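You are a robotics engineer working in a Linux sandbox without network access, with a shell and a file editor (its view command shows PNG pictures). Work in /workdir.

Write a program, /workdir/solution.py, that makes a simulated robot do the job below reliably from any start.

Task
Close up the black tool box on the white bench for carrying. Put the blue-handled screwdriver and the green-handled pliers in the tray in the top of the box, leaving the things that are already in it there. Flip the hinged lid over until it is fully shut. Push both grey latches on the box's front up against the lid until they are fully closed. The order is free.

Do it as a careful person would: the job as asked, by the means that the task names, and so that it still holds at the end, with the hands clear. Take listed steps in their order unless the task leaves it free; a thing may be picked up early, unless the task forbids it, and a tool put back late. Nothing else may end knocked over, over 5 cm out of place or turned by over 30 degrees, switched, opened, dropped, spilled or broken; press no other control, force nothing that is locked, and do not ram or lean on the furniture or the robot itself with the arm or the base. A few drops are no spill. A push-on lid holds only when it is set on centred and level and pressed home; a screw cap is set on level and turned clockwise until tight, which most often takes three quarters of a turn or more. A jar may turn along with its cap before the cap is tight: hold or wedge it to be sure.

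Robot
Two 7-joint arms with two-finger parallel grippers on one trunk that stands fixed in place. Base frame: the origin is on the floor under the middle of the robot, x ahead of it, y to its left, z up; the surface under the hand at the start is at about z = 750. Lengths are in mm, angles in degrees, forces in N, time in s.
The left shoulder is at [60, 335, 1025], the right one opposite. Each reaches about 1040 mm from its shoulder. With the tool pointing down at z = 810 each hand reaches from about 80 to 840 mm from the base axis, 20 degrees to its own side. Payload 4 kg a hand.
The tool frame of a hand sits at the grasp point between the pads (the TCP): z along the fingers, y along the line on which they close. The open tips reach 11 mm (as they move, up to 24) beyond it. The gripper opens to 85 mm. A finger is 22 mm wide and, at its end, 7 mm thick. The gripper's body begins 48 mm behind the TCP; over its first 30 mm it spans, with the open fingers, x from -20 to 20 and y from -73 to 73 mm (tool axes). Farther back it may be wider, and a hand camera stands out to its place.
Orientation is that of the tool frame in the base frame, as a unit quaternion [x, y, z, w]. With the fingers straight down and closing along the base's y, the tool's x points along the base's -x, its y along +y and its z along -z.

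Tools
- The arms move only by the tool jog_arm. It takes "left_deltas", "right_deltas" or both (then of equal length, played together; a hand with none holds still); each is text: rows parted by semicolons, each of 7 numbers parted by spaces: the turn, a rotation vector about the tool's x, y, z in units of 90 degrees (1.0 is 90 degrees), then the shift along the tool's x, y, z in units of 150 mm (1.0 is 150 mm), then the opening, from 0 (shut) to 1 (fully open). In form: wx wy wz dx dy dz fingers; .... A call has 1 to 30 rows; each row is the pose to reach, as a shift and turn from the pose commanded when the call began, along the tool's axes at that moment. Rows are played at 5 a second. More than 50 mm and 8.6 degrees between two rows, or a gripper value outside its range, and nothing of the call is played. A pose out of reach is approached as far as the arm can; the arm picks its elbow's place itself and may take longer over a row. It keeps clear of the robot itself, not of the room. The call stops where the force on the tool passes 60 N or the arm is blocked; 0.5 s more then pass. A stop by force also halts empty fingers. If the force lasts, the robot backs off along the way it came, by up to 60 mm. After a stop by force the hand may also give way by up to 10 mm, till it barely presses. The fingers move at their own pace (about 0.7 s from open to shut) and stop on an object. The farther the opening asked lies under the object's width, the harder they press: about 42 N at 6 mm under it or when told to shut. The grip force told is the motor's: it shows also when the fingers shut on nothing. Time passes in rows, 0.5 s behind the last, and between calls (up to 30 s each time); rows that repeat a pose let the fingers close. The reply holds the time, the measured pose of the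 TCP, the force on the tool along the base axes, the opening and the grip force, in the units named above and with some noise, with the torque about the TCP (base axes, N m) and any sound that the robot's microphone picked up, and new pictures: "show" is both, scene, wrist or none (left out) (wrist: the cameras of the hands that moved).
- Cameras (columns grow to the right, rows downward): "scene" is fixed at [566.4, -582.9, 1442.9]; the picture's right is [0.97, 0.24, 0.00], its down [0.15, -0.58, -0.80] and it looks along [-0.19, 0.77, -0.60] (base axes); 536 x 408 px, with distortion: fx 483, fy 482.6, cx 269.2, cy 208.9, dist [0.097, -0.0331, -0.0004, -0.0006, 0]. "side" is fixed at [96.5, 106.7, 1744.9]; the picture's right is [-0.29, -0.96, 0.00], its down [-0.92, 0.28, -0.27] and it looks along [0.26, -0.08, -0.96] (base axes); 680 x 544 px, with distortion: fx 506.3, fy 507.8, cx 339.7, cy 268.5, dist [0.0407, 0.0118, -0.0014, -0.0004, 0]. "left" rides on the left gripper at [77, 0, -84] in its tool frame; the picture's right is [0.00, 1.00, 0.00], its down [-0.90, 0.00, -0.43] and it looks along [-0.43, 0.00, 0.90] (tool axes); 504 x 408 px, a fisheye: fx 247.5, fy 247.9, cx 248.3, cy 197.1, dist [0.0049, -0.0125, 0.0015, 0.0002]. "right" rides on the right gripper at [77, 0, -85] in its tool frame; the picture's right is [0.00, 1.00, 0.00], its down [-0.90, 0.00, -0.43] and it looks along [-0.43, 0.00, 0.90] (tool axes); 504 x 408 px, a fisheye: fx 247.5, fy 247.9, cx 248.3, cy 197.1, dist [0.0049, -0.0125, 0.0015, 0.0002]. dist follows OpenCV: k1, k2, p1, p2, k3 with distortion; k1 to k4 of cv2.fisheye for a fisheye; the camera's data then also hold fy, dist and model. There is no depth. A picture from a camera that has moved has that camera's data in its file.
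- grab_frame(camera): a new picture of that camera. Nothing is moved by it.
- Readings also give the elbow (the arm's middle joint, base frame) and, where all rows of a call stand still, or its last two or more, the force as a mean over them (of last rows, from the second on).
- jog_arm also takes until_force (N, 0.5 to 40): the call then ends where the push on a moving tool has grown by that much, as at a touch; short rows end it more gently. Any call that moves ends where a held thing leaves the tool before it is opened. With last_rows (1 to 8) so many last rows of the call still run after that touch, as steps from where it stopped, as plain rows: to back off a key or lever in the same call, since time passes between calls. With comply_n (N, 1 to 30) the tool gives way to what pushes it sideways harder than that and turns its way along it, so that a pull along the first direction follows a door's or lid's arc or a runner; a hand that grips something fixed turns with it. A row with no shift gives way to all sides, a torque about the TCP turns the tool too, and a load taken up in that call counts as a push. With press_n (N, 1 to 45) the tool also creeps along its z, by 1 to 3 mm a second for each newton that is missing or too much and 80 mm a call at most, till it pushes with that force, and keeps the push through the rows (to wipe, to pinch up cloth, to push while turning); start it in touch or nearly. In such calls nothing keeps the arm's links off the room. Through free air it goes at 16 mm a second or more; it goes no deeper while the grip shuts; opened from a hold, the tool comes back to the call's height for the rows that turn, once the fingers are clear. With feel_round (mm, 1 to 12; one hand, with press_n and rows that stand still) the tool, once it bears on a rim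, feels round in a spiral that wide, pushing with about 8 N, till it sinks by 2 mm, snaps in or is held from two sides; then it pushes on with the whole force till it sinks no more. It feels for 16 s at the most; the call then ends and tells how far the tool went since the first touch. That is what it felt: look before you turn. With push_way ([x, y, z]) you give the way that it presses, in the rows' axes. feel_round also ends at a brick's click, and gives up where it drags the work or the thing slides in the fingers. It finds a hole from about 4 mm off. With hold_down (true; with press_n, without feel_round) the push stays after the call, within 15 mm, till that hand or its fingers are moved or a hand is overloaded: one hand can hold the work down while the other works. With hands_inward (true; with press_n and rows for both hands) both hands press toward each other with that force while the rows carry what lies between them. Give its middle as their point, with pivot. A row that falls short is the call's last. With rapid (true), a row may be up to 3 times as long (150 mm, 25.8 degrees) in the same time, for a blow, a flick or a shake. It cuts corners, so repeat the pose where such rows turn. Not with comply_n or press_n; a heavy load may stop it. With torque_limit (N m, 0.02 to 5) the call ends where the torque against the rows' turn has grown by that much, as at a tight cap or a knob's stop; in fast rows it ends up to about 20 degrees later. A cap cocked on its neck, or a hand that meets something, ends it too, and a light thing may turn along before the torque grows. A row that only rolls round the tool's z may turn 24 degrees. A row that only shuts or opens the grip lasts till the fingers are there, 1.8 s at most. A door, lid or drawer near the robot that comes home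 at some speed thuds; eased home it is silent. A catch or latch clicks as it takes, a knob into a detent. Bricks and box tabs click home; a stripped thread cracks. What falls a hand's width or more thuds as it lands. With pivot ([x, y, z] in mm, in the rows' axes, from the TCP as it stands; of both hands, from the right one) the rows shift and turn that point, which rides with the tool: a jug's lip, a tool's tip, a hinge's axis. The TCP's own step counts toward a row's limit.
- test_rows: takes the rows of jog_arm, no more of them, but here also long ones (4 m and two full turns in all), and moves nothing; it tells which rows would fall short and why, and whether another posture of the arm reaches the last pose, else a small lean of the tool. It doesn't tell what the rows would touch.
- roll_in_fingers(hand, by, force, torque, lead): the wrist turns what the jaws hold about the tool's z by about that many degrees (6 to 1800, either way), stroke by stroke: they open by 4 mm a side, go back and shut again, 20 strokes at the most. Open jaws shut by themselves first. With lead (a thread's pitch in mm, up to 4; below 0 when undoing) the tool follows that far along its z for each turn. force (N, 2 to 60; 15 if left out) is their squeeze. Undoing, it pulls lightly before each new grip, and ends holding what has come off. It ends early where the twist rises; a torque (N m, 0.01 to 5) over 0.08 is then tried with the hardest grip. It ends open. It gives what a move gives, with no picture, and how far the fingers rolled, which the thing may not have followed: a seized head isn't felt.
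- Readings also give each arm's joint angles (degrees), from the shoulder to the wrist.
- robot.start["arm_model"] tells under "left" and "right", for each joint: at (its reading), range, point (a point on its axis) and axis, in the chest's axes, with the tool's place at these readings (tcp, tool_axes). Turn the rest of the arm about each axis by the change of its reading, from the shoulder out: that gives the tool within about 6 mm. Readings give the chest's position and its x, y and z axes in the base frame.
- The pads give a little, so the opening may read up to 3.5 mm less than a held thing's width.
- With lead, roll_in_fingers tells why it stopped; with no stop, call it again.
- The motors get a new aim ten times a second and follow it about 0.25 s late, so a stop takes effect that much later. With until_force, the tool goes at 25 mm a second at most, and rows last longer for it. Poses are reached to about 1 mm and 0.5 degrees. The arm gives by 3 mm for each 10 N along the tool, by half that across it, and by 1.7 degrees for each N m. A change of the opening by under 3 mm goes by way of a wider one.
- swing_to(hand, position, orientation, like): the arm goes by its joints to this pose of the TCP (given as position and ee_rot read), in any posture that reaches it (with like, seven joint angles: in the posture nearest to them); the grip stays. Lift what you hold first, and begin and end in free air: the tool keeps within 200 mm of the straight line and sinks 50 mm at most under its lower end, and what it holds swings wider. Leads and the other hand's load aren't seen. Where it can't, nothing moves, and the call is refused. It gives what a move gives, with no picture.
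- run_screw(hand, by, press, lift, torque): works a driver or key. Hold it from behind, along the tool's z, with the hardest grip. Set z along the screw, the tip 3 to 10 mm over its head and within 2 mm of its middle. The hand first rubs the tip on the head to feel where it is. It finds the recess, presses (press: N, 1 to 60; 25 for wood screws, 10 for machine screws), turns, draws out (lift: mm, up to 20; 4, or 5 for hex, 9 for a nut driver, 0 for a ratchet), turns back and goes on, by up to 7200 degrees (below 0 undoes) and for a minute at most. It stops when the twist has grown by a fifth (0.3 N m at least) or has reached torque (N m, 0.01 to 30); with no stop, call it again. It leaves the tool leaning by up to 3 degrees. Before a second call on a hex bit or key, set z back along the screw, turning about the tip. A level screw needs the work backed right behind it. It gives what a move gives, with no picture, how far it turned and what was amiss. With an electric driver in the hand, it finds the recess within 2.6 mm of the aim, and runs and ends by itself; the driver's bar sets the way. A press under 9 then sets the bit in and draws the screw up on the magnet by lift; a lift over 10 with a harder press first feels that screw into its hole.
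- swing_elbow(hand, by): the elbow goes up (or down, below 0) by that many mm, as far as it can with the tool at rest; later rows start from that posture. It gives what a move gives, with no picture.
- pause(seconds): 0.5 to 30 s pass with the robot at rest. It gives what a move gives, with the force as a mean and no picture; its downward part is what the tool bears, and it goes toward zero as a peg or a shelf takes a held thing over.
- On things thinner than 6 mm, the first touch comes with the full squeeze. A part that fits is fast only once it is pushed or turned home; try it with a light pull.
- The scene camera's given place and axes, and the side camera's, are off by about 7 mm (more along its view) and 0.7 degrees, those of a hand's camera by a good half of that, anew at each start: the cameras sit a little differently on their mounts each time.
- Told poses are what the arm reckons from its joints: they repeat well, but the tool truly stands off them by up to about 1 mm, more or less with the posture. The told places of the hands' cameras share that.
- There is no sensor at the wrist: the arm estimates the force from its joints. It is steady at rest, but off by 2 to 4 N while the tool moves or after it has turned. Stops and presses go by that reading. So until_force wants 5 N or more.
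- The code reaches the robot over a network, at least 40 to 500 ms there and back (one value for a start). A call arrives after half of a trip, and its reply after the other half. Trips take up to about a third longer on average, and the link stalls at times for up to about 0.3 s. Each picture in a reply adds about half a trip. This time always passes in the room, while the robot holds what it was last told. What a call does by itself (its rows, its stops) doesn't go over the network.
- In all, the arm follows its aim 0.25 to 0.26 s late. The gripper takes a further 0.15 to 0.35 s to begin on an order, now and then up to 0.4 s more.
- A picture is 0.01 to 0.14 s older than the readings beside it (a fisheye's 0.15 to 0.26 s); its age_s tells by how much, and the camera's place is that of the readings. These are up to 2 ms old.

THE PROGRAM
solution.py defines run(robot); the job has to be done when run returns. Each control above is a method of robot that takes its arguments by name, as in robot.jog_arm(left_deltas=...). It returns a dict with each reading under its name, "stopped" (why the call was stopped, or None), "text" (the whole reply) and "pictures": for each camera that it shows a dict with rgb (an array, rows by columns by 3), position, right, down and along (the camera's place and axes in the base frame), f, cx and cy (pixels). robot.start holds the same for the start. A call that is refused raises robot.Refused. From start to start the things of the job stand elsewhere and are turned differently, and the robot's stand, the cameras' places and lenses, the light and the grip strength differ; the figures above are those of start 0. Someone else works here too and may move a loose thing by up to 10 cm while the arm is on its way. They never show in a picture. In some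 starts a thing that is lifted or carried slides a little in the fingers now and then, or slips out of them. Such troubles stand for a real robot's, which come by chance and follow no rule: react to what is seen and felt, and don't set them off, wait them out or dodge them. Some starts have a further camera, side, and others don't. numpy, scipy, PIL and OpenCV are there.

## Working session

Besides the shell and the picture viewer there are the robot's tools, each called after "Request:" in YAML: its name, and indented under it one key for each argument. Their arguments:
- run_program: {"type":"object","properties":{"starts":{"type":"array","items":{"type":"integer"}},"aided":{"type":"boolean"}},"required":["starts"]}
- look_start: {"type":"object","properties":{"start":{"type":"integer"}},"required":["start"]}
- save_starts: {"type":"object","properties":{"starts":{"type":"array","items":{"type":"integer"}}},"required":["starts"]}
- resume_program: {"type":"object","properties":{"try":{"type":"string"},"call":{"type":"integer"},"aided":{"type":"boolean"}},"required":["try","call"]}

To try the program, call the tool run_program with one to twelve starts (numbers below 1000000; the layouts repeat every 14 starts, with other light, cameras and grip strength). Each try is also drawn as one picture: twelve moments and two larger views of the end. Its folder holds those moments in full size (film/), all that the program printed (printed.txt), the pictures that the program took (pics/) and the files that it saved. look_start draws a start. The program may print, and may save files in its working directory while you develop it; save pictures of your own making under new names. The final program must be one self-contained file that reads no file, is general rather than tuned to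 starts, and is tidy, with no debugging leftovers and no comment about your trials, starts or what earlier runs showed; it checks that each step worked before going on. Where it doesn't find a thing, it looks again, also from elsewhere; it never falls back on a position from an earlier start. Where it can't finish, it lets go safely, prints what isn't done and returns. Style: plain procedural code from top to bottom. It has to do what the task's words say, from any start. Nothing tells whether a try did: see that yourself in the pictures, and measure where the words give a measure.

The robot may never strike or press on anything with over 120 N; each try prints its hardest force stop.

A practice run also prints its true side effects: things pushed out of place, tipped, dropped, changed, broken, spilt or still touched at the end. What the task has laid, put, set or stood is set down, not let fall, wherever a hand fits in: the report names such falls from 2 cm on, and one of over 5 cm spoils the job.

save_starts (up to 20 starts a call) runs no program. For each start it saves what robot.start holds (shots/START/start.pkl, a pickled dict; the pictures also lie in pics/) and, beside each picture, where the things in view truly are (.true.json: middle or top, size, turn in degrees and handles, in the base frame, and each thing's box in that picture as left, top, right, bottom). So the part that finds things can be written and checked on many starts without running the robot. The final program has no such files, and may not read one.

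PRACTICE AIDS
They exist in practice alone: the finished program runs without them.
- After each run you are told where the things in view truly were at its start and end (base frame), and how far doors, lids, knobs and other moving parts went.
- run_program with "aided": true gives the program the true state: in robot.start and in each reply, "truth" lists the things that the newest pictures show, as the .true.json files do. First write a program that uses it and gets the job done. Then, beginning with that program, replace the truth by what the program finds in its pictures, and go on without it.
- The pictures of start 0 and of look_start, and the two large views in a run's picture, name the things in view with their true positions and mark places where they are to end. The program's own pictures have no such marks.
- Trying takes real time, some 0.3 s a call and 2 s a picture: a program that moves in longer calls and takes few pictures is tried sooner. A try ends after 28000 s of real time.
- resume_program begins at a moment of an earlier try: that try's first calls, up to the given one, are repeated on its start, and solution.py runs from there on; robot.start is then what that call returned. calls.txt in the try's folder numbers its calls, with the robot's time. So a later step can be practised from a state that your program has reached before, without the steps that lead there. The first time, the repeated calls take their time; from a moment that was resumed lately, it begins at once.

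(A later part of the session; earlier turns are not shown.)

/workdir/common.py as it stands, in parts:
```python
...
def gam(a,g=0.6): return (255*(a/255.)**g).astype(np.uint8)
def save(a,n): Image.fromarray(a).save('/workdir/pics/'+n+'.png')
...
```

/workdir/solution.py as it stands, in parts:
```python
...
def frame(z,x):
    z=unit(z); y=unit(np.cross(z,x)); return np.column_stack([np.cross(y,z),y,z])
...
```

View /workdir/pics/a.png

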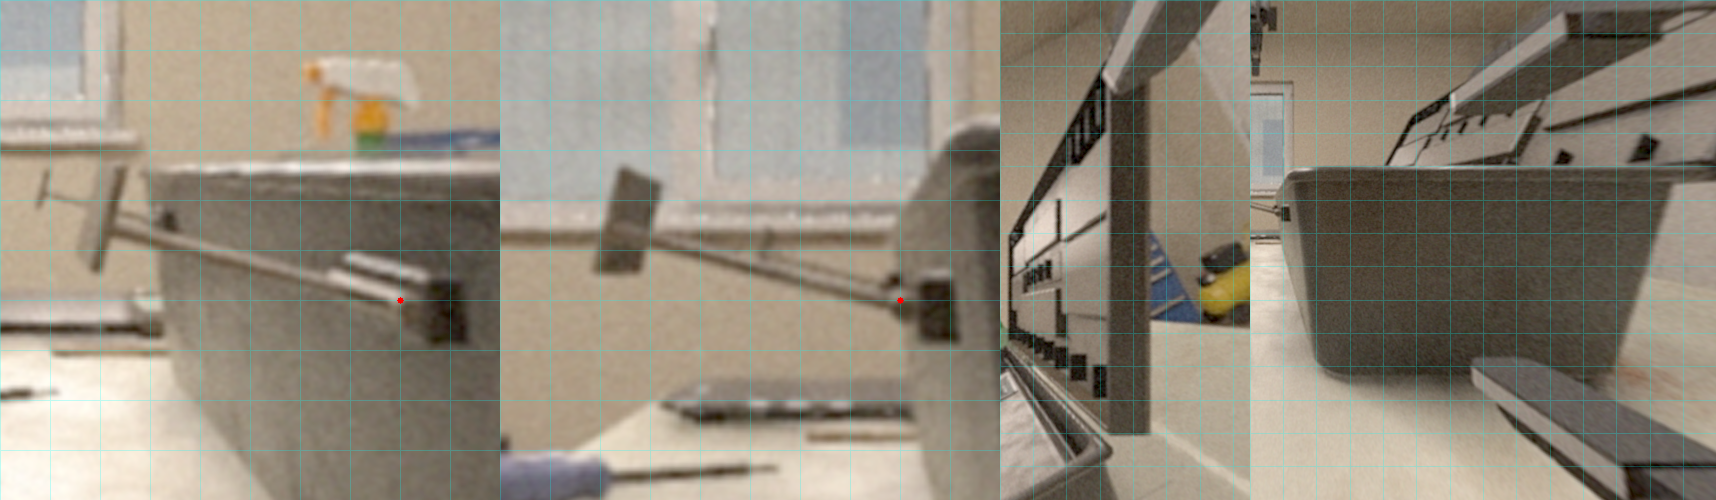

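View /workdir/pics/b.png

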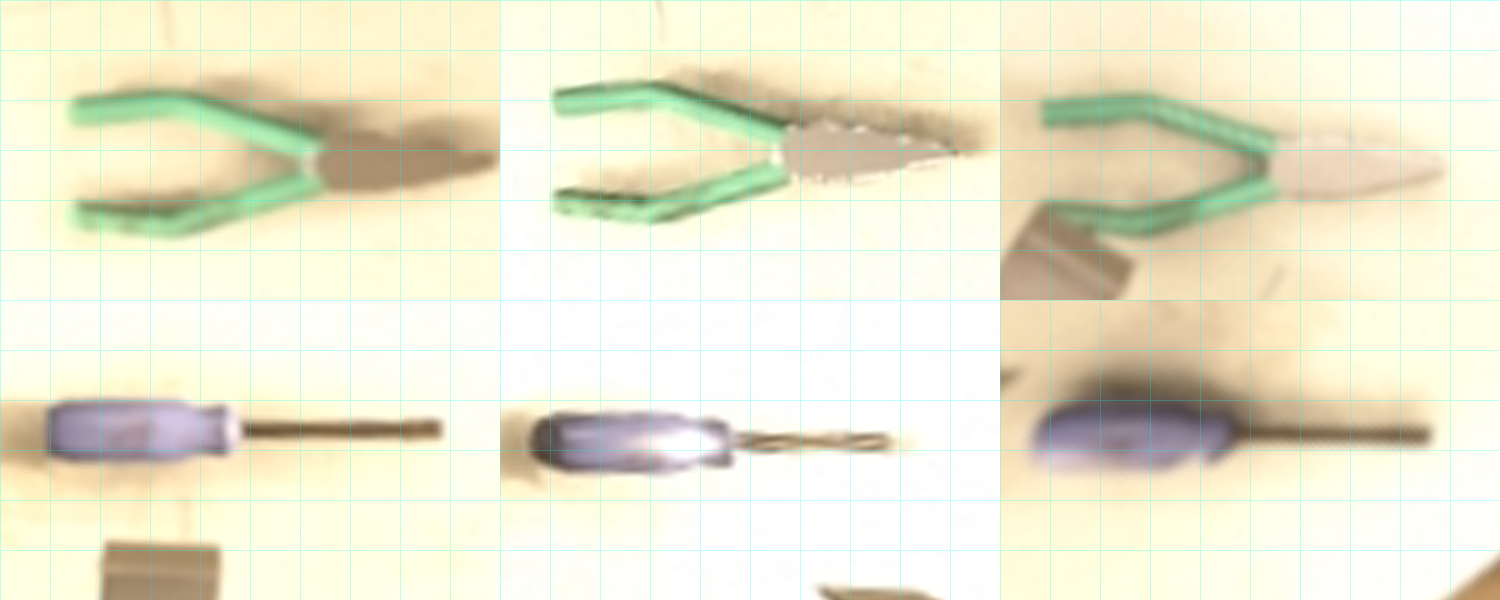

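```bash
cd /workdir && cat > dev/a_head.py <<'E'
"""Put the screwdriver and the pliers in the tool box's tray, shut the lid and close both latches.

Lengths are in mm, angles in degrees. The box frame has its origin on the floor under the middle of
the box, x from the latches toward the hinge and z up. A pose is a pair: place, rotation matrix.
"""
import itertools

import cv2
import numpy as np
from scipy.ndimage import map_coordinates
from scipy.optimize import least_squares, minimize
from scipy.spatial.transform import Rotation

X, Y, Z = np.eye(3)
DOWN = np.diag([-1.0, 1.0, -1.0])
SIDE = {"left": 1, "right": -1}
OTHER = {"left": "right", "right": "left"}
WIDE_OPEN = 85.0

BENCH_Z = 750.0
TRAY_Z = BENCH_Z + 86
RIM_Z = BENCH_Z + 130
BOX_HALF = (115.0, 240.0)
TRAY_HALF = (90.0, 210.0)
HINGE = np.array([117.0, 0.0, RIM_Z + 2])
LID_LENGTH, LID_THICK, LID_OPEN = 234.0, 24.0, 119.0
LATCH_PIVOTS = [np.array([-117.0, y, BENCH_Z + 101]) for y in (-150.0, 150.0)]
LATCH_LENGTH, LATCH_HALF, LATCH_OPEN = 60.0, 20.0, 75.4


E
cat > dev/b_geom.py <<'E'
# ---------------------------------------------------------------- geometry

def turn(axis, degrees):
    return cv2.Rodrigues(np.radians(degrees) * np.asarray(axis, float))[0]


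def turn_between(first, second):
    """The rotation vector, in degrees and in the first's axes, that leads to the second."""
    return Rotation.from_matrix(first.T @ second).as_rotvec(degrees=True)


def flat_pose(x, y, yaw, z=0.0):
    return np.array([x, y, z], float), turn(Z, yaw)


def to_base(frame, points):
    return np.asarray(points, float) @ frame[1].T + frame[0]


def to_frame(frame, points):
    return (np.asarray(points, float) - frame[0]) @ frame[1]


def compose(frame, pose):
    return to_base(frame, pose[0]), frame[1] @ pose[1]


def relative(frame, pose):
    return to_frame(frame, pose[0]), frame[1].T @ pose[1]


def shifted(pose, shift):
    return pose[0] + shift, pose[1]


def backed(pose, distance):
    return shifted(pose, -distance * pose[1][:, 2])


def fill_in(poses, step, swing):
    """The way through the poses, without the first, in steps of at most step mm and swing degrees."""
    way = []
    for (p0, r0), (p1, r1) in zip(poses, poses[1:]):
        spin = turn_between(r0, r1)
        count = int(max(np.linalg.norm(p1 - p0) / step, np.linalg.norm(spin) / swing)) + 1
        way += [(p0 + (p1 - p0) * i / count, r0 @ turn(spin, i / count)) for i in range(1, count + 1)]
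    return way


E
cat > dev/c_arm.py <<'E'
# ---------------------------------------------------------------- arm postures

def arm_shape(job, hand, joints):
    """The tool's pose, and each joint's point and axis, at these joint angles."""
    start = job["robot"].start
    model = start["arm_model"][hand]
    link = np.array(start["chest position"]), np.array(start["chest axes"]).T
    points, axes = [], []
    for point, axis, angle, at in zip(model["point"], model["axis"], joints, model["at"]):
        points.append(to_base(link, point))
        axes.append(link[1] @ axis)
        spin = turn(axis, angle - at)
        link = compose(link, (point - spin @ point, spin))
    return compose(link, (model["tcp"], np.array(model["tool_axes"]).T)), np.array(points), np.array(axes)


def solve_joints(job, hand, joints, pose):
    """The joint angles next to the given ones that reach the pose, or None."""
    joints = np.array(joints, float)
    for _ in range(30):
        (place, rot), points, axes = arm_shape(job, hand, joints)
        miss = np.r_[(pose[0] - place) / 300, cv2.Rodrigues(pose[1] @ rot.T)[0].ravel()]
        if np.linalg.norm(miss) < 0.003:
            return joints
        jacobian = np.hstack([np.cross(axes, place - points) / 300, axes]).T
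        change = np.degrees(jacobian.T @ np.linalg.solve(jacobian @ jacobian.T + 0.002 * np.eye(6), miss))
        joints += change * min(1.0, 30 / np.abs(change).max())
    return None


def posture_room(job, hand, joints):
    """How far a posture keeps from joint ends, a stretched elbow, the bench and the trunk (about degrees)."""
    low, high = np.array(job["robot"].start["arm_model"][hand]["range"]).T
    _, points, _ = arm_shape(job, hand, joints)
    forearm = np.linspace(points[3], points[5], 6)
    return min((joints - low).min(), (high - joints).min(), joints[3] - 15,
               (points[3, 2] - BENCH_Z - 300) / 5, (np.hypot(*forearm[:, :2].T).min() - 100) / 3)


def best_posture(job, hand, poses):
    """The posture at the first pose that leaves most room on the way through all, and that room."""
    side = SIDE[hand]
    way = fill_in(poses, 80, 25)
    wrist = backed(poses[0], 310)[0] - [60, 335 * side, 0]
    bearing = -side * np.degrees(np.arctan2(wrist[1], wrist[0]))
    best = None, -np.inf
    for swivel in (0, -25, 25, -50, 50):
        seed = np.array([bearing + swivel, 25, swivel, 90, 0, 65, 0], float)
        roll = arm_shape(job, hand, seed)[0][1].T @ poses[0][1]
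        seed[6] = side * np.degrees(np.arctan2(roll[1, 0] - roll[0, 1], roll[0, 0] + roll[1, 1]))
        first = solve_joints(job, hand, seed, poses[0])
        if first is None:
            continue
        joints = first = (first + 180) % 360 - 180
        room = posture_room(job, hand, first)
        for pose in way:
            joints = solve_joints(job, hand, joints, pose) if room > max(best[1], 0) else None
            if joints is None:
                room = -np.inf
                break
            room = min(room, posture_room(job, hand, joints))
        if room > best[1]:
            best = first, room
        if room > 20:
            break
    return best


# ---------------------------------------------------------------- moving

def hand_pose(job, hand):
    reply = job["reply"]
    return np.array(reply[hand + "_position"], float), Rotation.from_quat(reply[hand + "_ee_rot"]).as_matrix()


def move(job, hand, poses, step=30.0, swing=7.0, rest=0, **options):
    """Take the hand through the poses along straight lines. True if it got to the last."""
    way = fill_in([hand_pose(job, hand)] + list(poses), step, swing)
    way += way[-1:] * rest
    for first in range(0, len(way), 30):
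        here = hand_pose(job, hand)
        rows = [[*turn_between(here[1], rot) / 90, *to_frame(here, place) / 150, job["opening"][hand] / WIDE_OPEN]
                for place, rot in way[first:first + 30]]
        text = "; ".join(" ".join(f"{value:.5f}" for value in row) for row in rows)
        try:
            job["reply"] = job["robot"].jog_arm(**{hand + "_deltas": text}, **options)
        except job["robot"].Refused:
            return False
        if job["reply"]["stopped"]:
            return False
    return np.linalg.norm(hand_pose(job, hand)[0] - way[-1][0]) < 8


def set_fingers(job, hand, opening):
    """Open or shut the fingers where the hand is; gives the opening that they come to."""
    job["opening"][hand] = opening
    row = f"0 0 0 0 0 0 {opening / WIDE_OPEN:.4f}"
    job["reply"] = job["robot"].jog_arm(**{hand + "_deltas": "; ".join([row] * 3)})
    return job["reply"][hand + "_opening"]


def swing_to(job, hand, pose, joints=None):
    """Go through free air to a pose, in the given posture or else a roomy one."""
    if joints is None:
        joints = best_posture(job, hand, [pose])[0]
    if joints is None:
        return False
    try:
        job["reply"] = job["robot"].swing_to(hand=hand, position=pose[0].tolist(), like=joints.tolist(),
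                                             orientation=Rotation.from_matrix(pose[1]).as_quat().tolist())
    except job["robot"].Refused:
        return False
    return not job["reply"]["stopped"]


def park(job, hand):
    """Put the hand high at its own side, its camera facing the box."""
    pose = np.array([350.0, 420.0 * SIDE[hand], 1180.0]), turn(Z, 60 * SIDE[hand]) @ DOWN
    if np.linalg.norm(hand_pose(job, hand)[0] - pose[0]) > 20:
        swing_to(job, hand, pose)


E
cat > dev/debug.py <<'E'


# ---- development only
import pickle as _pk, time as _time, sys as _sys
class _Spy:
    def __init__(s, robot):
        s._r = robot; s.start = robot.start; s.Refused = robot.Refused; s.n = 0; s.last = robot.start; s.shots = []
    def __getattr__(s, name):
        f = getattr(s._r, name)
        def call(**kw):
            fr = _sys._getframe(1); who = []
            while fr and len(who) < 3:
                who.append(fr.f_code.co_name); fr = fr.f_back
            who = '<'.join(who[1:])
            s.n += 1
            try: r = f(**kw)
            except s.Refused as e:
                print(f'  #{s.n} {name} {who} REFUSED', e); raise
            if name == 'grab_frame':
                d = dict(s.last); d['pictures'] = r['pictures']; d['truth'] = r.get('truth'); d['who'] = who; d.pop('arm_model', None)
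                _pk.dump(d, open(f'f{s.n:03d}.pkl', 'wb'))
                print(f'  #{s.n} grab {kw["camera"]} {who}')
                return r
            if 'time_s' not in r:
                print(f'  #{s.n} {name}', r['text']); return r
            s.last = r
            h = kw.get('hand') or ('left' if 'left_deltas' in kw else 'right')
            extra = [l for l in r['text'].split('\n') if not l.startswith(('left_', 'right_', 'chest', 'time_s')) and 'joints allow' not in l]
            I = lambda v: '[' + ' '.join('%.0f' % a for a in v) + ']'
            print(f"  #{s.n} {name[:5]} {who} {h[0]} t{r['time_s']:.0f} p{r[h+'_position']} F{I(r[h+'_contact_force'])} o{r[h+'_opening']} q{I(r[h+'_joint angles'])}", ('like' + I(kw['like'])) if 'like' in kw and np.abs(np.array(kw['like'])-r[h+'_joint angles']).max()>5 else '', *extra)
            return r
        return call
_run = run
def run(robot):
    _run(_Spy(robot))
    print('cpu', _time.process_time())
E
cat > dev/t1.py <<'E'
def truth(job):
    d={}
    for c in ('side',):
        r=job['robot'].grab_frame(camera=c)
        d.update({t['name']:t for t in r['truth']})
    print({n:t.get('now',t.get('centre')) for n,t in d.items() if 'box' in n})
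    return d
def lid_pose(box, angle, out=0.0):
    lid = HINGE, turn(Y, angle)
    lean = np.interp(angle, [0, LID_OPEN], [-10, 20])
    rot = turn(X, lean) @ np.column_stack([X, -Z, Y])
    return backed(compose(box, compose(lid, ([-190, -BOX_HALF[1], LID_THICK / 2], rot))), out)
def latch_pose(box, pivot, angle, lean, tilt=30):
    tab = pivot + turn(Y, -angle) @ [-10, 0, LATCH_LENGTH]
    rot = turn(Y, -tilt) @ turn(X, lean) @ DOWN
    below = np.interp(angle, [0, LATCH_OPEN], [10, 26])
    return compose(box, (tab - rot @ [-11, 0, 24 - below], rot))
def run(robot):
    job={'robot':robot,'reply':robot.start,'opening':{'left':85,'right':85}}
    T={t['name']:t for t in robot.start['truth']}
    p=T['tool box lid']['pivot']; box=flat_pose(p[0]-117,p[1],0)
    park(job,'left')
    arc=[lid_pose(box,a) for a in np.linspace(LID_OPEN,6,20)]
    out=lid_pose(box,LID_OPEN,70)
    high=shifted(out,[-150,-30,60])
    q,room=best_posture(job,'right',[high,out]+arc[::3]+[lid_pose(box,6,60)]); print(q,room)
    park(job,'right')
    swing_to(job,'right',high,q)
    job['opening']['right']=70
    move(job,'right',[out]); move(job,'right',[arc[0]],step=10,until_force=12)
    set_fingers(job,'right',40)
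    robot.grab_frame(camera='right')
    for a,b in ((0,4),(4,8),(8,12),(12,20)):
        move(job,'right',arc[a:b],step=12); print('angle',np.linspace(LID_OPEN,6,20)[b-1]); truth(job)
    robot.grab_frame(camera='right')
    move(job,'right',[lid_pose(box,6,60)],step=6); truth(job)
    robot.grab_frame(camera='right')
    move(job,'right',[shifted(hand_pose(job,'right'),180*Z)])
    park(job,'right')
    for pivot,hand in zip(LATCH_PIVOTS,('right','left')):
        for lean in (0,10,20,30):
            arc=[latch_pose(box,pivot,a,lean*SIDE[hand]) for a in np.linspace(LATCH_OPEN+5,15,10)]
            out=shifted(arc[0],-25*X); high=shifted(out,180*Z)
            q,room=best_posture(job,hand,[high,out]+arc[::3]); print(lean,q,room)
            if room>10: break
        set_fingers(job,hand,0)
        swing_to(job,hand,high,q)
        move(job,hand,[out]); robot.grab_frame(camera=hand)
        move(job,hand,arc[:5],step=5); truth(job)
        move(job,hand,arc[5:],step=5); truth(job)
        end=latch_pose(box,pivot,0,lean*SIDE[hand])
        move(job,hand,[end,shifted(end,8*X)],step=1.5,until_force=20); truth(job); robot.grab_frame(camera=hand)
        out=shifted(end,-40*X)
        move(job,hand,[out,shifted(out,180*Z)]); robot.grab_frame(camera=hand)
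        park(job,hand)
E
cat dev/a_head.py dev/b_geom.py dev/c_arm.py dev/t1.py dev/debug.py > solution.py
cat > dev/off1.py <<'E'
import sys,time; sys.path.insert(0,'/workdir')
from common import start,truth as tr
from solution import *
import types
np.set_printoptions(precision=0,suppress=True)
for s in (0,4,10):
    st=start(s); job={'robot':types.SimpleNamespace(start=st)}
    p=tr(s)['tool box lid']['pivot']; box=flat_pose(p[0]-117,p[1],0)
    arc=[lid_pose(box,a) for a in np.linspace(LID_OPEN,6,20)]
    out=lid_pose(box,LID_OPEN,70); high=shifted(out,[-150,-30,60]); t=time.time()
    print(s,'lid',best_posture(job,'right',[high,out]+arc[::3]+[lid_pose(box,6,60)]),time.time()-t)
    for pivot,hand in zip(LATCH_PIVOTS,('right','left')):
        for lean in (0,10,20,30):
            arc=[latch_pose(box,pivot,a,lean*SIDE[hand]) for a in np.linspace(LATCH_OPEN+5,15,10)]
            out=shifted(arc[0],-25*X); high=shifted(out,180*Z)
            print(hand,lean,best_posture(job,hand,[high,out]+arc[::3]),best_posture(job,OTHER[hand],[high,out]+arc[::3]))
    for hand in SIDE: print(best_posture(job,hand,[(np.array([350.0, 420.0 * SIDE[hand], 1180.0]), turn(Z, 60 * SIDE[hand]) @ DOWN)]))
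print(arm_shape(job,'right',[-35.7, 99.5, -112.6, 43.0, 29.4, 87.1, 171.7])[0][0])
E
python3 dev/off1.py
```

```text
0 lid (array([-42.,  38., -24.,  94., -68.,  78., -80.]), np.float64(33.567670081684994)) 0.017663002014160156
right 0 (array([ 20.,   5., -50., 116.,  39.,  56.,  90.]), np.float64(11.457276779334421)) (array([ 50.,  21., -32.,  97.,  45.,  67.,  81.]), np.float64(23.008099067999733))
right 10 (array([ 36.,  12., -40., 109.,  42.,  71.,  83.]), np.float64(20.11929992708187)) (array([ 60.,  12., -14., 107.,  38.,  48.,  87.]), np.float64(20.9006766843443))
right 20 (array([ 62.,  17., -13., 103.,  38.,  78.,  86.]), np.float64(23.250353327118898)) (array([ 30.,  10., -42., 114.,  47.,  36.,  82.]), np.float64(15.06387483280028))
right 30 (array([ 64.,  24., -12.,  96.,  38.,  89.,  85.]), np.float64(24.22151522188629)) (array([ 27.,   5., -36., 123.,  43.,  17.,  88.]), np.float64(7.469711098505115))
left 0 (None, -inf) (array([ 67.,  42., -24.,  61.,  47.,  81.,  86.]), np.float64(24.151388995225215))
left 10 (None, -inf) (array([ 64.,  34., -24.,  74.,  46.,  65.,  83.]), np.float64(23.556980815597797))
left 20 (array([  5.,  -5., -48., 125.,  36.,  63., 103.]), np.float64(1.3883707603303606)) (array([ 61.,  28., -21.,  87.,  46.,  48.,  81.]), np.float64(19.610499553219217))
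left 30 (array([ 21.,   7., -44., 122.,  43.,  79.,  87.]), np.float64(8.873979009612043)) (None, -inf)
(array([-70.,   0., -52.,  82.,   0.,  98., 138.]), np.float64(19.00845478661921))
(array([-70.,   0., -52.,  82.,   0.,  98., 138.]), np.float64(19.000612682901078))
4 lid (array([-51.,  40., -20.,  89., -62.,  91., -81.]), np.float64(26.17886603845659)) 0.01678752899169922
right 0 (None, -inf) (array([ 65.,  32., -27.,  78.,  46.,  77.,  79.]), np.float64(16.730400442438633))
right 10 (array([ 14.,  -8., -48., 125.,  29.,  59., 101.]), np.float64(1.0921914088467872)) (array([ 62.,  26., -27.,  89.,  46.,  62.,  77.]), np.float64(14.556103082723771))
right 20 (array([ 28.,   4., -45., 119.,  38.,  75.,  85.]), np.float64(9.199339796485958)) (array([ 57.,  20., -28., 100.,  50.,  46.,  74.]), np.float64(15.314354166273043))
right 30 (array([ 39.,  14., -40., 115.,  39.,  87.,  78.]), np.float64(17.2814614420181)) (array([ 58.,  15., -19., 110.,  54.,  27.,  70.]), np.float64(17.072777039815644))
left 0 (None, -inf) (array([ 62.,  27., -29.,  86.,  45.,  74.,  77.]), np.float64(14.993301474623943))
left 10 (array([ 24.,   0., -48., 120.,  35.,  65.,  89.]), np.float64(7.463738740094328)) (array([ 57.,  21., -30.,  97.,  47.,  59.,  76.]), np.float64(13.94633137539978))
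left 20 (array([ 38.,  10., -41., 114.,  39.,  79.,  80.]), np.float64(15.859493557459416)) (array([ 49.,  16., -34., 106.,  51.,  44.,  73.]), np.float64(15.974427398344659))
left 30 (array([ 45.,  19., -37., 108.,  40.,  90.,  76.]), np.float64(19.807895783534416)) (array([ 52.,  10., -23., 116.,  54.,  25.,  70.]), np.float64(15.530412459790938))
(array([-70.,   0., -52.,  82.,   0.,  98., 138.]), np.float64(18.946989458473354))
(array([-70.,   0., -52.,  82.,   0.,  98., 138.]), np.float64(18.950321867138996))
10 lid (array([-33.,  47.,  -1.,  70., -74.,  98., -88.]), np.float64(15.293344732546473)) 0.047106027603149414
right 0 (array([-17.,  -8., -52., 123.,  18.,  38., 132.]), np.float64(2.6339423847587113)) (array([ 65.,  33., -10.,  73.,  37.,  69.,  95.]), np.float64(27.81250847817527))
right 10 (array([  2.,   3., -50., 118.,  40.,  56., 104.]), np.float64(9.316702204496636)) (array([62., 27., -9., 85., 36., 53., 95.]), np.float64(25.644202813096616))
right 20 (array([ 19.,  11., -42., 113.,  46.,  71.,  93.]), np.float64(16.712156200227838)) (array([ 49.,  23., -22.,  95.,  44.,  40.,  89.]), np.float64(27.70652824447808))
right 30 (array([ 68.,  15.,  13., 109.,  38.,  73.,  99.]), np.float64(23.38475796778293)) (array([ 78.,  19.,  23., 105.,  -2.,  17., 131.]), np.float64(26.92280188496896))
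left 0 (array([ -6.,  -0., -53., 119.,  32.,  44., 112.]), np.float64(7.45373692014158)) (array([ 63.,  28., -10.,  82.,  37.,  65.,  94.]), np.float64(29.312993644671547))
left 10 (array([ 14.,   8., -46., 114.,  43.,  61.,  96.]), np.float64(14.810346990016228)) (array([ 60.,  22., -10.,  92.,  36.,  50.,  95.]), np.float64(27.206635655088377))
left 20 (array([ 69.,  12.,  12., 109.,  36.,  66., 100.]), np.float64(21.490255263088557)) (array([ 43.,  19., -26., 101.,  44.,  37.,  90.]), np.float64(30.12390556118706))
left 30 (array([ 71.,  19.,  13., 103.,  36.,  76.,  99.]), np.float64(24.27233453074)) (array([ 63.,  14.,   7., 110.,  13.,  15., 120.]), np.float64(22.00481747933668))
(array([-70.,   0., -52.,  82.,   0.,  98., 138.]), np.float64(18.96440303260067))
(array([-70.,   0., -52.,  82.,   0.,  98., 138.]), np.float64(18.973672499570398))
[ 699. -259.  980.]
```

```bash
cd /workdir && sed -i "s/zip(LATCH_PIVOTS,('right','left'))/zip(LATCH_PIVOTS,('left','right'))/" dev/t1.py && sed -i 's/\[350.0, 420.0/[390.0, 420.0/' dev/c_arm.py && cat dev/a_head.py dev/b_geom.py dev/c_arm.py dev/t1.py dev/debug.py > solution.py
```

```text
(no output)
```

Request:
run_program:
  starts: [10]
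  aided: true

```text
start 10: the program ran to its end; ended at 101 s after 49 calls; force stops 0; side effects: none; picture: runs/003_start10/film.png
truly, at the start (base frame, mm): blue screwdriver middle [362.0, 20.0, 762.0], turned 103.0 degrees; tool box tray top [602.0, -20.0, 836.0], turned 90.0 degrees; green pliers middle [384.0, -144.0, 756.0], turned -172.0 degrees; tool box lid middle [790.0, -20.0, 975.0], turned to 119.0 degrees (shut 0.0, open 119.0); left tool box latch middle [450.0, -170.0, 860.0], turned to 75.4 degrees (shut 0.0, open 165.0); right tool box latch middle [450.0, 130.0, 860.0], turned to 75.4 degrees (shut 0.0, open 165.0); marking crayon middle [544.0, 29.0, 843.0], turned 96.0 degrees; steel bracket middle [668.0, 100.0, 844.0], turned 90.0 degrees; tool tray middle [602.0, -20.0, 847.0], turned 90.0 degrees; wooden stirring stick middle [460.0, 335.0, 753.0], turned 2.0 degrees; open tool box middle [600.0, -20.0, 815.0], turned 90.0 degrees; measuring jug middle [635.0, 390.0, 822.0], turned -30.0 degrees
truly, at the end (base frame, mm): blue screwdriver middle [362.0, 20.0, 762.0], turned 103.0 degrees; green pliers middle [384.0, -144.0, 756.0], turned -172.0 degrees; tool box lid middle [604.0, -21.0, 902.0], turned to -0.0 degrees (shut 0.0, open 119.0); left tool box latch middle [488.0, -171.0, 885.0], turned to -0.0 degrees (shut 0.0, open 165.0); right tool box latch middle [487.0, 129.0, 885.0], turned to -0.0 degrees (shut 0.0, open 165.0); water spray trigger middle [629.0, 520.0, 930.0], turned to -0.0 degrees (shut 0.0, open 20.0); kitchen scale middle [380.0, 460.0, 759.0], turned 90.0 degrees; kitchen scale tare button middle [466.0, 515.0, 769.0], slid to -0.0 (shut 0.0, open 2.0); pale coir ply middle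 [365.0, -379.0, 752.0], its own corners [[196.0, -315.0, 752.0], [199.0, -414.0, 752.0], [532.0, -476.0, 752.0], [537.0, -293.0, 752.0]], 100% lying open; long coir sheet middle [375.0, -379.0, 751.0], its own corners [[176.0, -314.0, 751.0], [178.0, -414.0, 751.0], [572.0, -476.0, 751.0], [579.0, -296.0, 751.0]], 100% lying open; measuring jug middle [635.0, 390.0, 822.0], turned -30.0 degrees; wooden stirring stick middle [460.0, 335.0, 753.0], turned 2.0 degrees
truly, parts that move: tool box lid turns from 0 (shut) to 119 (open) degrees: 119 at the start, -0 to 119 on the way, -0 at the end; left tool box latch turns from 0 (shut) to 165 (open) degrees: 75.4 at the start, -0 to 75.8 on the way, -0 at the end; right tool box latch turns from 0 (shut) to 165 (open) degrees: 75.4 at the start, -0 to 76.1 on the way, -0 at the end; water spray trigger turns from 0 (shut) to 20 (open) degrees: -0 at the start, -0 to -0 on the way, -0 at the end; kitchen scale tare button slides from 0 (shut) to 2 (open) mm: -0 at the start, -0 to -0 on the way, -0 at the end
n<run l t60 p[418.2, -169.3, 878.7] F[1 -2 0] o0.0 q[63 43 -8 83 44 51 84] 
  #27 grab side run<run
{'tool box tray': None, 'tool box lid': -0.0, 'left tool box latch': 50.4, 'right tool box latch': 75.9, 'open tool box': [600.0, -20.0, 815.0]}
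  #28 jog_a run<run l t63 p[441.5, -170.3, 909.6] F[1 -2 0] o0.0 q[60 42 -9 79 43 54 89] 
  #29 grab side run<run
{'tool box tray': None, 'tool box lid': -0.0, 'left tool box latch': 15.2, 'right tool box latch': 75.9, 'open tool box': [600.0, -20.0, 815.0]}
  #30 jog_a run<run l t67 p[459.9, -171.9, 916.9] F[-5 1 0] o0.0 q[58 43 -10 76 42 55 92]  heard: click
  #31 grab side run<run
{'tool box tray': None, 'tool box lid': -0.0, 'left tool box latch': -0.0, 'right tool box latch': 76.0, 'open tool box': [602.0, -21.0, 815.0]}
  #32 grab left run<<module>
  #33 jog_a run<run l t70 p[417.9, -167.6, 1098.9] F[0 1 -1] o0.0 q[61 33 -13 61 36 79 104] 
  #34 grab left run<<module>
  #35 swing park<run l t74 p[389.3, 419.9, 1180.1] F[-2 1 -3] o0.0 q[-9 4 8 78 -0 98 136] like[-15 4 0 78 -0 98 136]
0 [63.0534991  28.20720497 -9.8460525  81.6261376  36.82918183 64.99895307
 94.26354601] 29.312993644671547
  #36 jog_a run<run r t77 p[390.4, -420.0, 1179.9] F[2 1 2] o0.0 q[-18 4 -3 78 0 98 135] 
  #37 swing run<run r t81 p[387.2, 130.2, 1023.8] F[1 -1 2] o0.0 q[62 28 -11 82 37 65 94] 
  #38 jog_a run<run r t83 p[388.7, 129.8, 843.8] F[1 -2 2] o0.0 q[66 41 -5 96 50 43 73] 
  #39 grab right run<<module>
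  #40 jog_a run<run r t86 p[417.9, 130.2, 878.3] F[0 -1 2] o0.0 q[61 39 -8 92 47 46 81] 
  #41 grab side run<run
{'tool box tray': None, 'tool box lid': -0.0, 'left tool box latch': -0.0, 'right tool box latch': 53.3, 'open tool box': [602.0, -21.0, 815.0]}
  #42 jog_a run<run r t89 p[442.1, 130.1, 910.6] F[0 -2 1] o0.0 q[58 38 -10 87 44 50 88] 
  #43 grab side run<run
{'tool box tray': None, 'tool box lid': -0.0, 'left tool box latch': -0.0, 'right tool box latch': 16.7, 'open tool box': [602.0, -21.0, 815.0]}
  #44 jog_a run<run r t93 p[460.8, 130.6, 915.9] F[-4 1 1] o0.0 q[57 39 -8 85 43 51 91]  heard: click
  #45 grab side run<run
{'tool box tray': None, 'tool box lid': -0.0, 'left tool box latch': -0.0, 'right tool box latch': -0.0, 'open tool box': [604.0, -21.0, 815.0]}
  #46 grab right run<<module>
  #47 jog_a run<run r t96 p[417.2, 128.6, 1099.2] F[2 2 1] o0.0 q[58 27 -14 70 36 75 104] 
  #48 grab right run<<module>
  #49 swing park<run r t100 p[390.1, -419.9, 1180.4] F[3 2 1] o0.0 q[-12 4 4 78 -0 98 136] 
cpu 1.124347165
```

```bash
cd /workdir && head -40 runs/003_start10/printed.txt | cut -c1-220; cat >> common.py <<'E'
def frames(run):
    return {int(f[-7:-4]):pickle.load(open(f,'rb')) for f in sorted(glob.glob(f'/workdir/runs/{run}*/f[0-9]*.pkl'))}
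def pic(d): return list(d['pictures'].values())[0]
def sheet(run,ns=None,cols=4,g=0.7,name='a',k=1):
    F=frames(run); ims=[]
    for n,d in F.items():
        c=list(d['pictures'])[0]
        if (ns and n in ns) or (not ns and c in('left','right')):
            im=cv2.resize(gam(pic(d)['rgb'],g),(int(504*k),int(408*k)),interpolation=cv2.INTER_AREA if k<1 else cv2.INTER_CUBIC).copy(); cv2.putText(im,f'{n} {c}',(5,20),0,0.7,(255,0,0),2); ims.append(im)
    tile(ims,cols,name)
def tile(ims,cols,name='a'):
    while len(ims)%cols: ims.append(ims[0]*0)
    save(np.vstack([np.hstack(ims[i:i+cols]) for i in range(0,len(ims),cols)]),name)
E
python3 -c "
from common import *
sheet('003',cols=3)"
```

```text
  #1 swing park<run l t2 p[389.8, 420.3, 1180.0] F[-0 -2 -3] o85.1 q[-18 4 -3 78 0 98 135] 
[-33.05604928  47.2076485   -0.71648456  70.43897716 -74.07242603
  98.22797123 -87.56549459] 15.293344732546473
  #2 swing park<run r t5 p[390.1, -420.4, 1179.6] F[0 1 -0] o85.1 q[-15 4 1 77 0 98 136] 
  #3 swing run<run r t17 p[647.5, -355.8, 1114.2] F[-2 0 -2] o85.1 q[-33 47 -0 70 -74 98 -87] 
  #4 jog_a run<run r t19 p[796.7, -325.3, 1053.1] F[-3 0 -2] o70.3 q[-24 71 -2 30 -77 94 -106] 
  #5 jog_a run<run r t22 p[819.0, -259.8, 1042.6] F[1 0 1] o70.3 q[-19 71 -3 33 -78 88 -104] 
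  #6 jog_a run<run r t24 p[819.3, -260.2, 1042.0] F[1 1 1] o40.3 q[-19 71 -3 33 -78 88 -104] 
  #7 grab right run<<module>
  #8 jog_a run<run r t27 p[764.8, -260.1, 1065.5] F[2 -0 0] o40.3 q[-23 64 -8 51 -79 90 -77] 
angle 101.15789473684211
  #9 grab side run<run
{'tool box tray': None, 'tool box lid': 103.2, 'left tool box latch': 75.5, 'right tool box latch': 75.5, 'open tool box': [600.0, -20.0, 815.0]}
  #10 jog_a run<run r t30 p[686.5, -260.0, 1070.1] F[2 0 2] o40.3 q[-27 60 -10 64 -77 97 -43] 
angle 77.36842105263158
  #11 grab side run<run
{'tool box tray': None, 'tool box lid': 79.0, 'left tool box latch': 75.6, 'right tool box latch': 75.6, 'open tool box': [600.0, -20.0, 815.0]}
  #12 jog_a run<run r t33 p[612.4, -259.7, 1042.5] F[2 1 -1] o40.3 q[-30 59 -12 74 -70 100 -11] 
angle 53.578947368421055
  #13 grab side run<run
{'tool box tray': None, 'tool box lid': 50.8, 'left tool box latch': 75.6, 'right tool box latch': 75.6, 'open tool box': [600.0, -20.0, 815.0]}
  #14 jog_a run<run r t37 p[528.1, -260.6, 914.7] F[3 0 1] o40.0 q[-34 62 -13 88 -55 89 52] 
angle 6.0
  #15 grab side run<run
{'tool box tray': None, 'tool box lid': 3.6, 'left tool box latch': 75.8, 'right tool box latch': 75.8, 'open tool box': [600.0, -20.0, 815.0]}
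  #16 grab right run<<module>
  #17 jog_a run<run r t40 p[529.4, -319.6, 922.4] F[3 1 3] o40.3 q[-38 63 -12 81 -52 95 49]  heard: thud
  #18 grab side run<run
{'tool box tray': None, 'tool box lid': -0.0, 'left tool box latch': 75.8, 'right tool box latch': 75.8, 'open tool box': [600.0, -20.0, 815.0]}
  #19 grab right run<<module>
  #20 jog_a run<run r t42 p[530.0, -319.8, 1102.7] F[4 1 1] o40.3 q[-40 46 -15 78 -57 104 31] 
  #21 swing park<run r t48 p[390.5, -420.3, 1180.0] F[1 1 1] o40.3 q[-19 4 -3 77 -0 98 136] 
0 [65.36604656 33.15787707 -9.56948002 73.15637107 36.61417397 68.75931796
 94.94950165] 27.81250847817527
  #22 jog_a run<run l t50 p[389.9, 420.3, 1180.0] F[-0 -1 -2] o0.0 q[-18 4 -3 78 0 98 136] 
  #23 swing run<run l t55 p[387.4, -169.9, 1024.0] F[2 -1 1] o0.0 q[64 34 -12 73 38 70 94] 
  #24 jog_a run<run l t57 p[388.0, -170.9, 843.5] F[1 0 0] o0.0 q[67 45 -6 87 46 48 77] 
  #25 grab left run<<module>
  #26 jog_a run<run l t60 p[418.2, -169.3, 878.7] F[1 -2 0] o0.0 q[63 43 -8 83 44 51 84] 
  #27 grab side run<run
```

View /workdir/runs/003_start10/film.png

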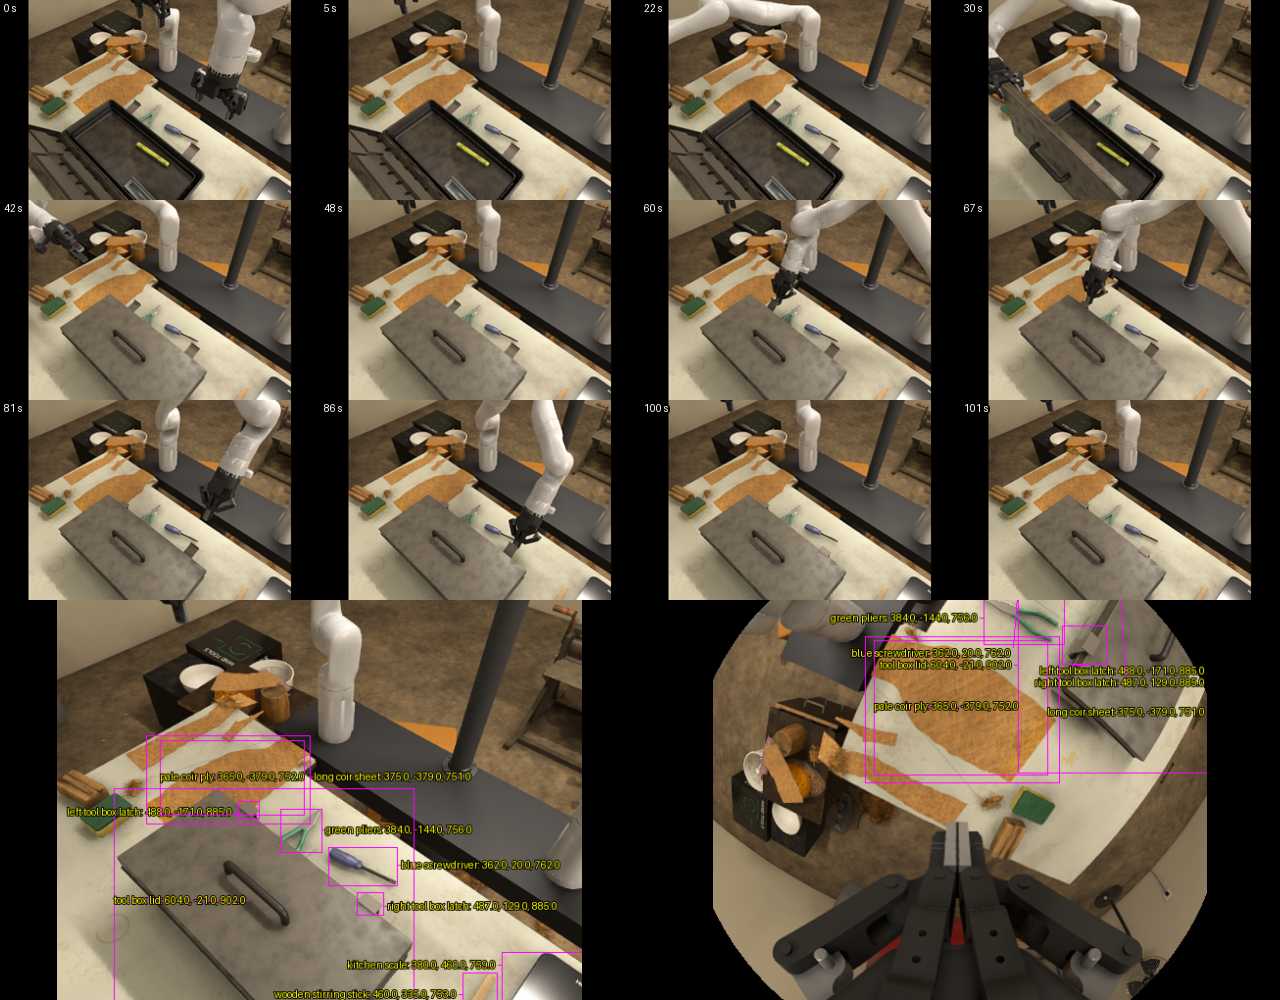

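View /workdir/pics/a.png

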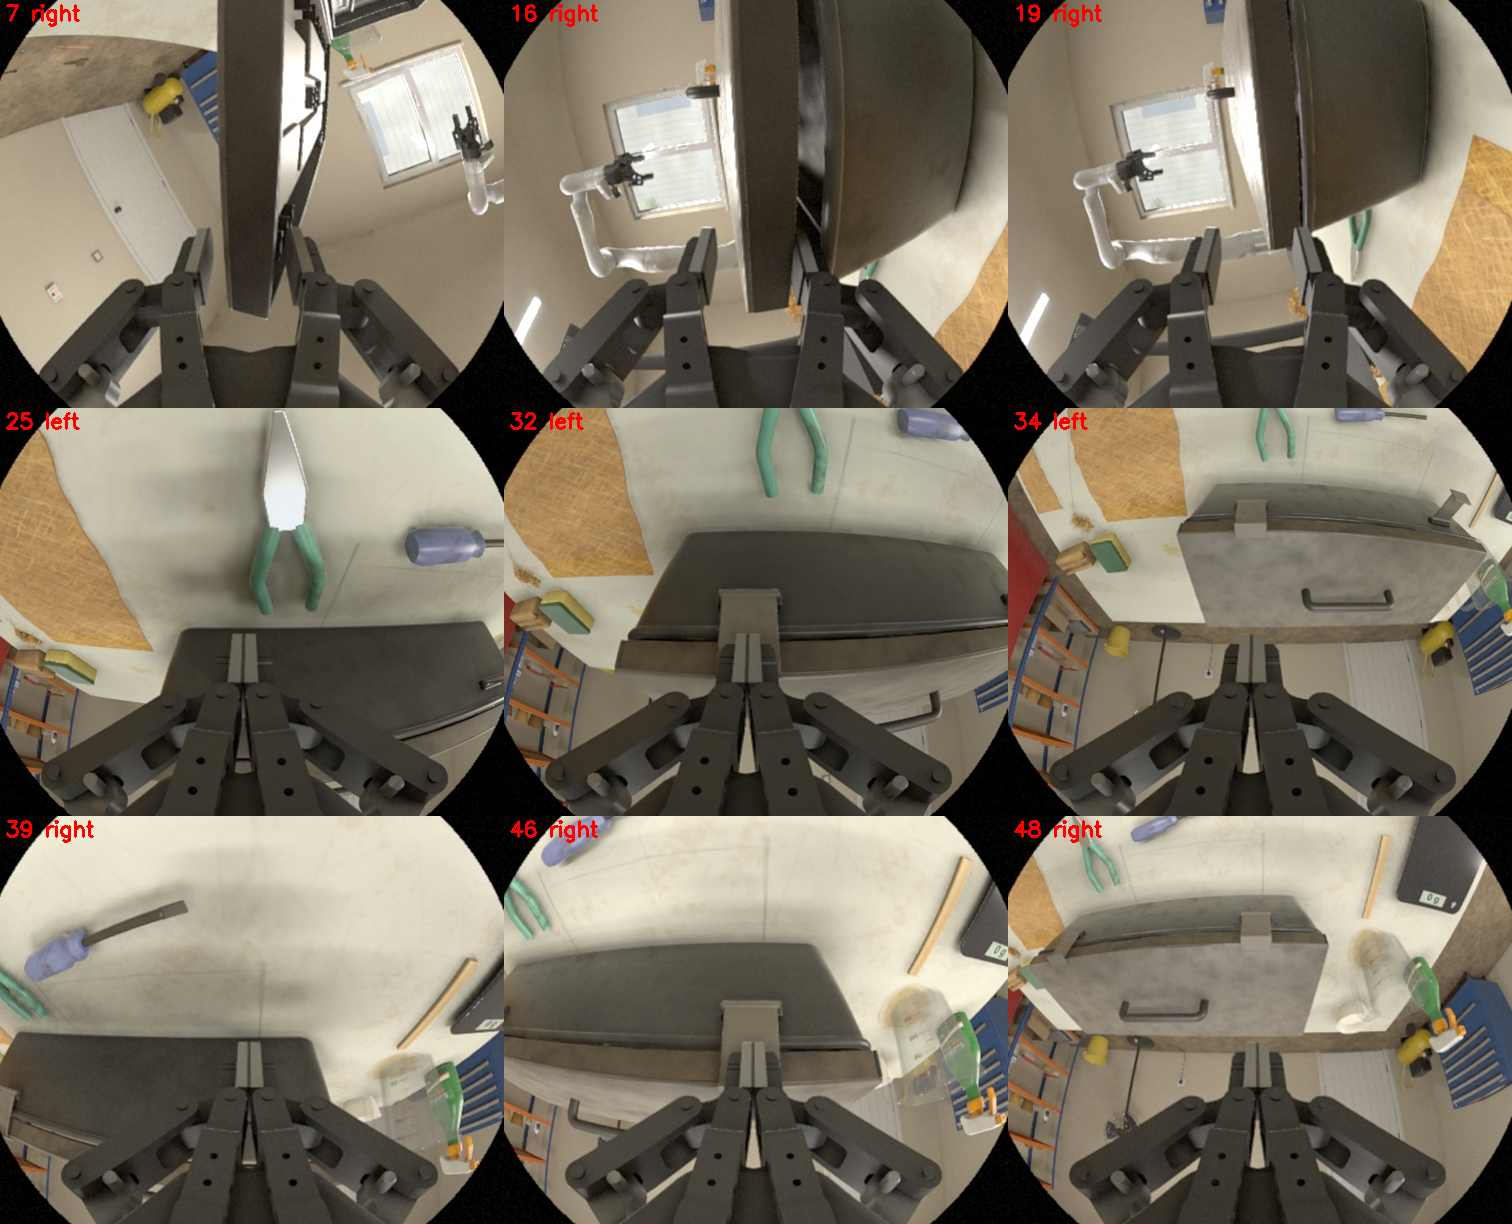

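Request:
save_starts:
  starts: [20,21,22,23,24,25,26,27,28,29,30,31,32,33,34,35,36,37,38,39]

```text
shots/20: start.pkl, pics/000_scene.true.json, pics/000_right.true.json, pics/000_left.true.json, pics/000_side.true.json
shots/21: start.pkl, pics/000_scene.true.json, pics/000_right.true.json, pics/000_left.true.json, pics/000_side.true.json
shots/22: start.pkl, pics/000_scene.true.json, pics/000_right.true.json, pics/000_left.true.json, pics/000_side.true.json
shots/23: start.pkl, pics/000_scene.true.json, pics/000_right.true.json, pics/000_left.true.json, pics/000_side.true.json
shots/24: start.pkl, pics/000_scene.true.json, pics/000_right.true.json, pics/000_left.true.json, pics/000_side.true.json
shots/25: start.pkl, pics/000_scene.true.json, pics/000_right.true.json, pics/000_left.true.json, pics/000_side.true.json
shots/26: start.pkl, pics/000_scene.true.json, pics/000_right.true.json, pics/000_left.true.json, pics/000_side.true.json
shots/27: start.pkl, pics/000_scene.true.json, pics/000_right.true.json, pics/000_left.true.json, pics/000_side.true.json
shots/28: start.pkl, pics/000_scene.true.json, pics/000_right.true.json, pics/000_left.true.json, pics/000_side.true.json
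shots/29: start.pkl, pics/000_scene.true.json, pics/000_right.true.json, pics/000_left.true.json, pics/000_side.true.json
shots/30: start.pkl, pics/000_scene.true.json, pics/000_right.true.json, pics/000_left.true.json, pics/000_side.true.json
shots/31: start.pkl, pics/000_scene.true.json, pics/000_right.true.json, pics/000_left.true.json, pics/000_side.true.json
shots/32: start.pkl, pics/000_scene.true.json, pics/000_right.true.json, pics/000_left.true.json, pics/000_side.true.json
shots/33: start.pkl, pics/000_scene.true.json, pics/000_right.true.json, pics/000_left.true.json, pics/000_side.true.json
shots/34: start.pkl, pics/000_scene.true.json, pics/000_right.true.json, pics/000_left.true.json, pics/000_side.true.json
shots/35: start.pkl, pics/000_scene.true.json, pics/000_right.true.json, pics/000_left.true.json, pics/000_side.true.json
shots/36: start.pkl, pics/000_scene.true.json, pics/000_right.true.json, pics/000_left.true.json, pics/000_side.true.json
shots/37: start.pkl, pics/000_scene.true.json, pics/000_right.true.json, pics/000_left.true.json, pics/000_side.true.json
shots/38: start.pkl, pics/000_scene.true.json, pics/000_right.true.json, pics/000_left.true.json, pics/000_side.true.json
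shots/39: start.pkl, pics/000_scene.true.json, pics/000_right.true.json, pics/000_left.true.json, pics/000_side.true.json
```

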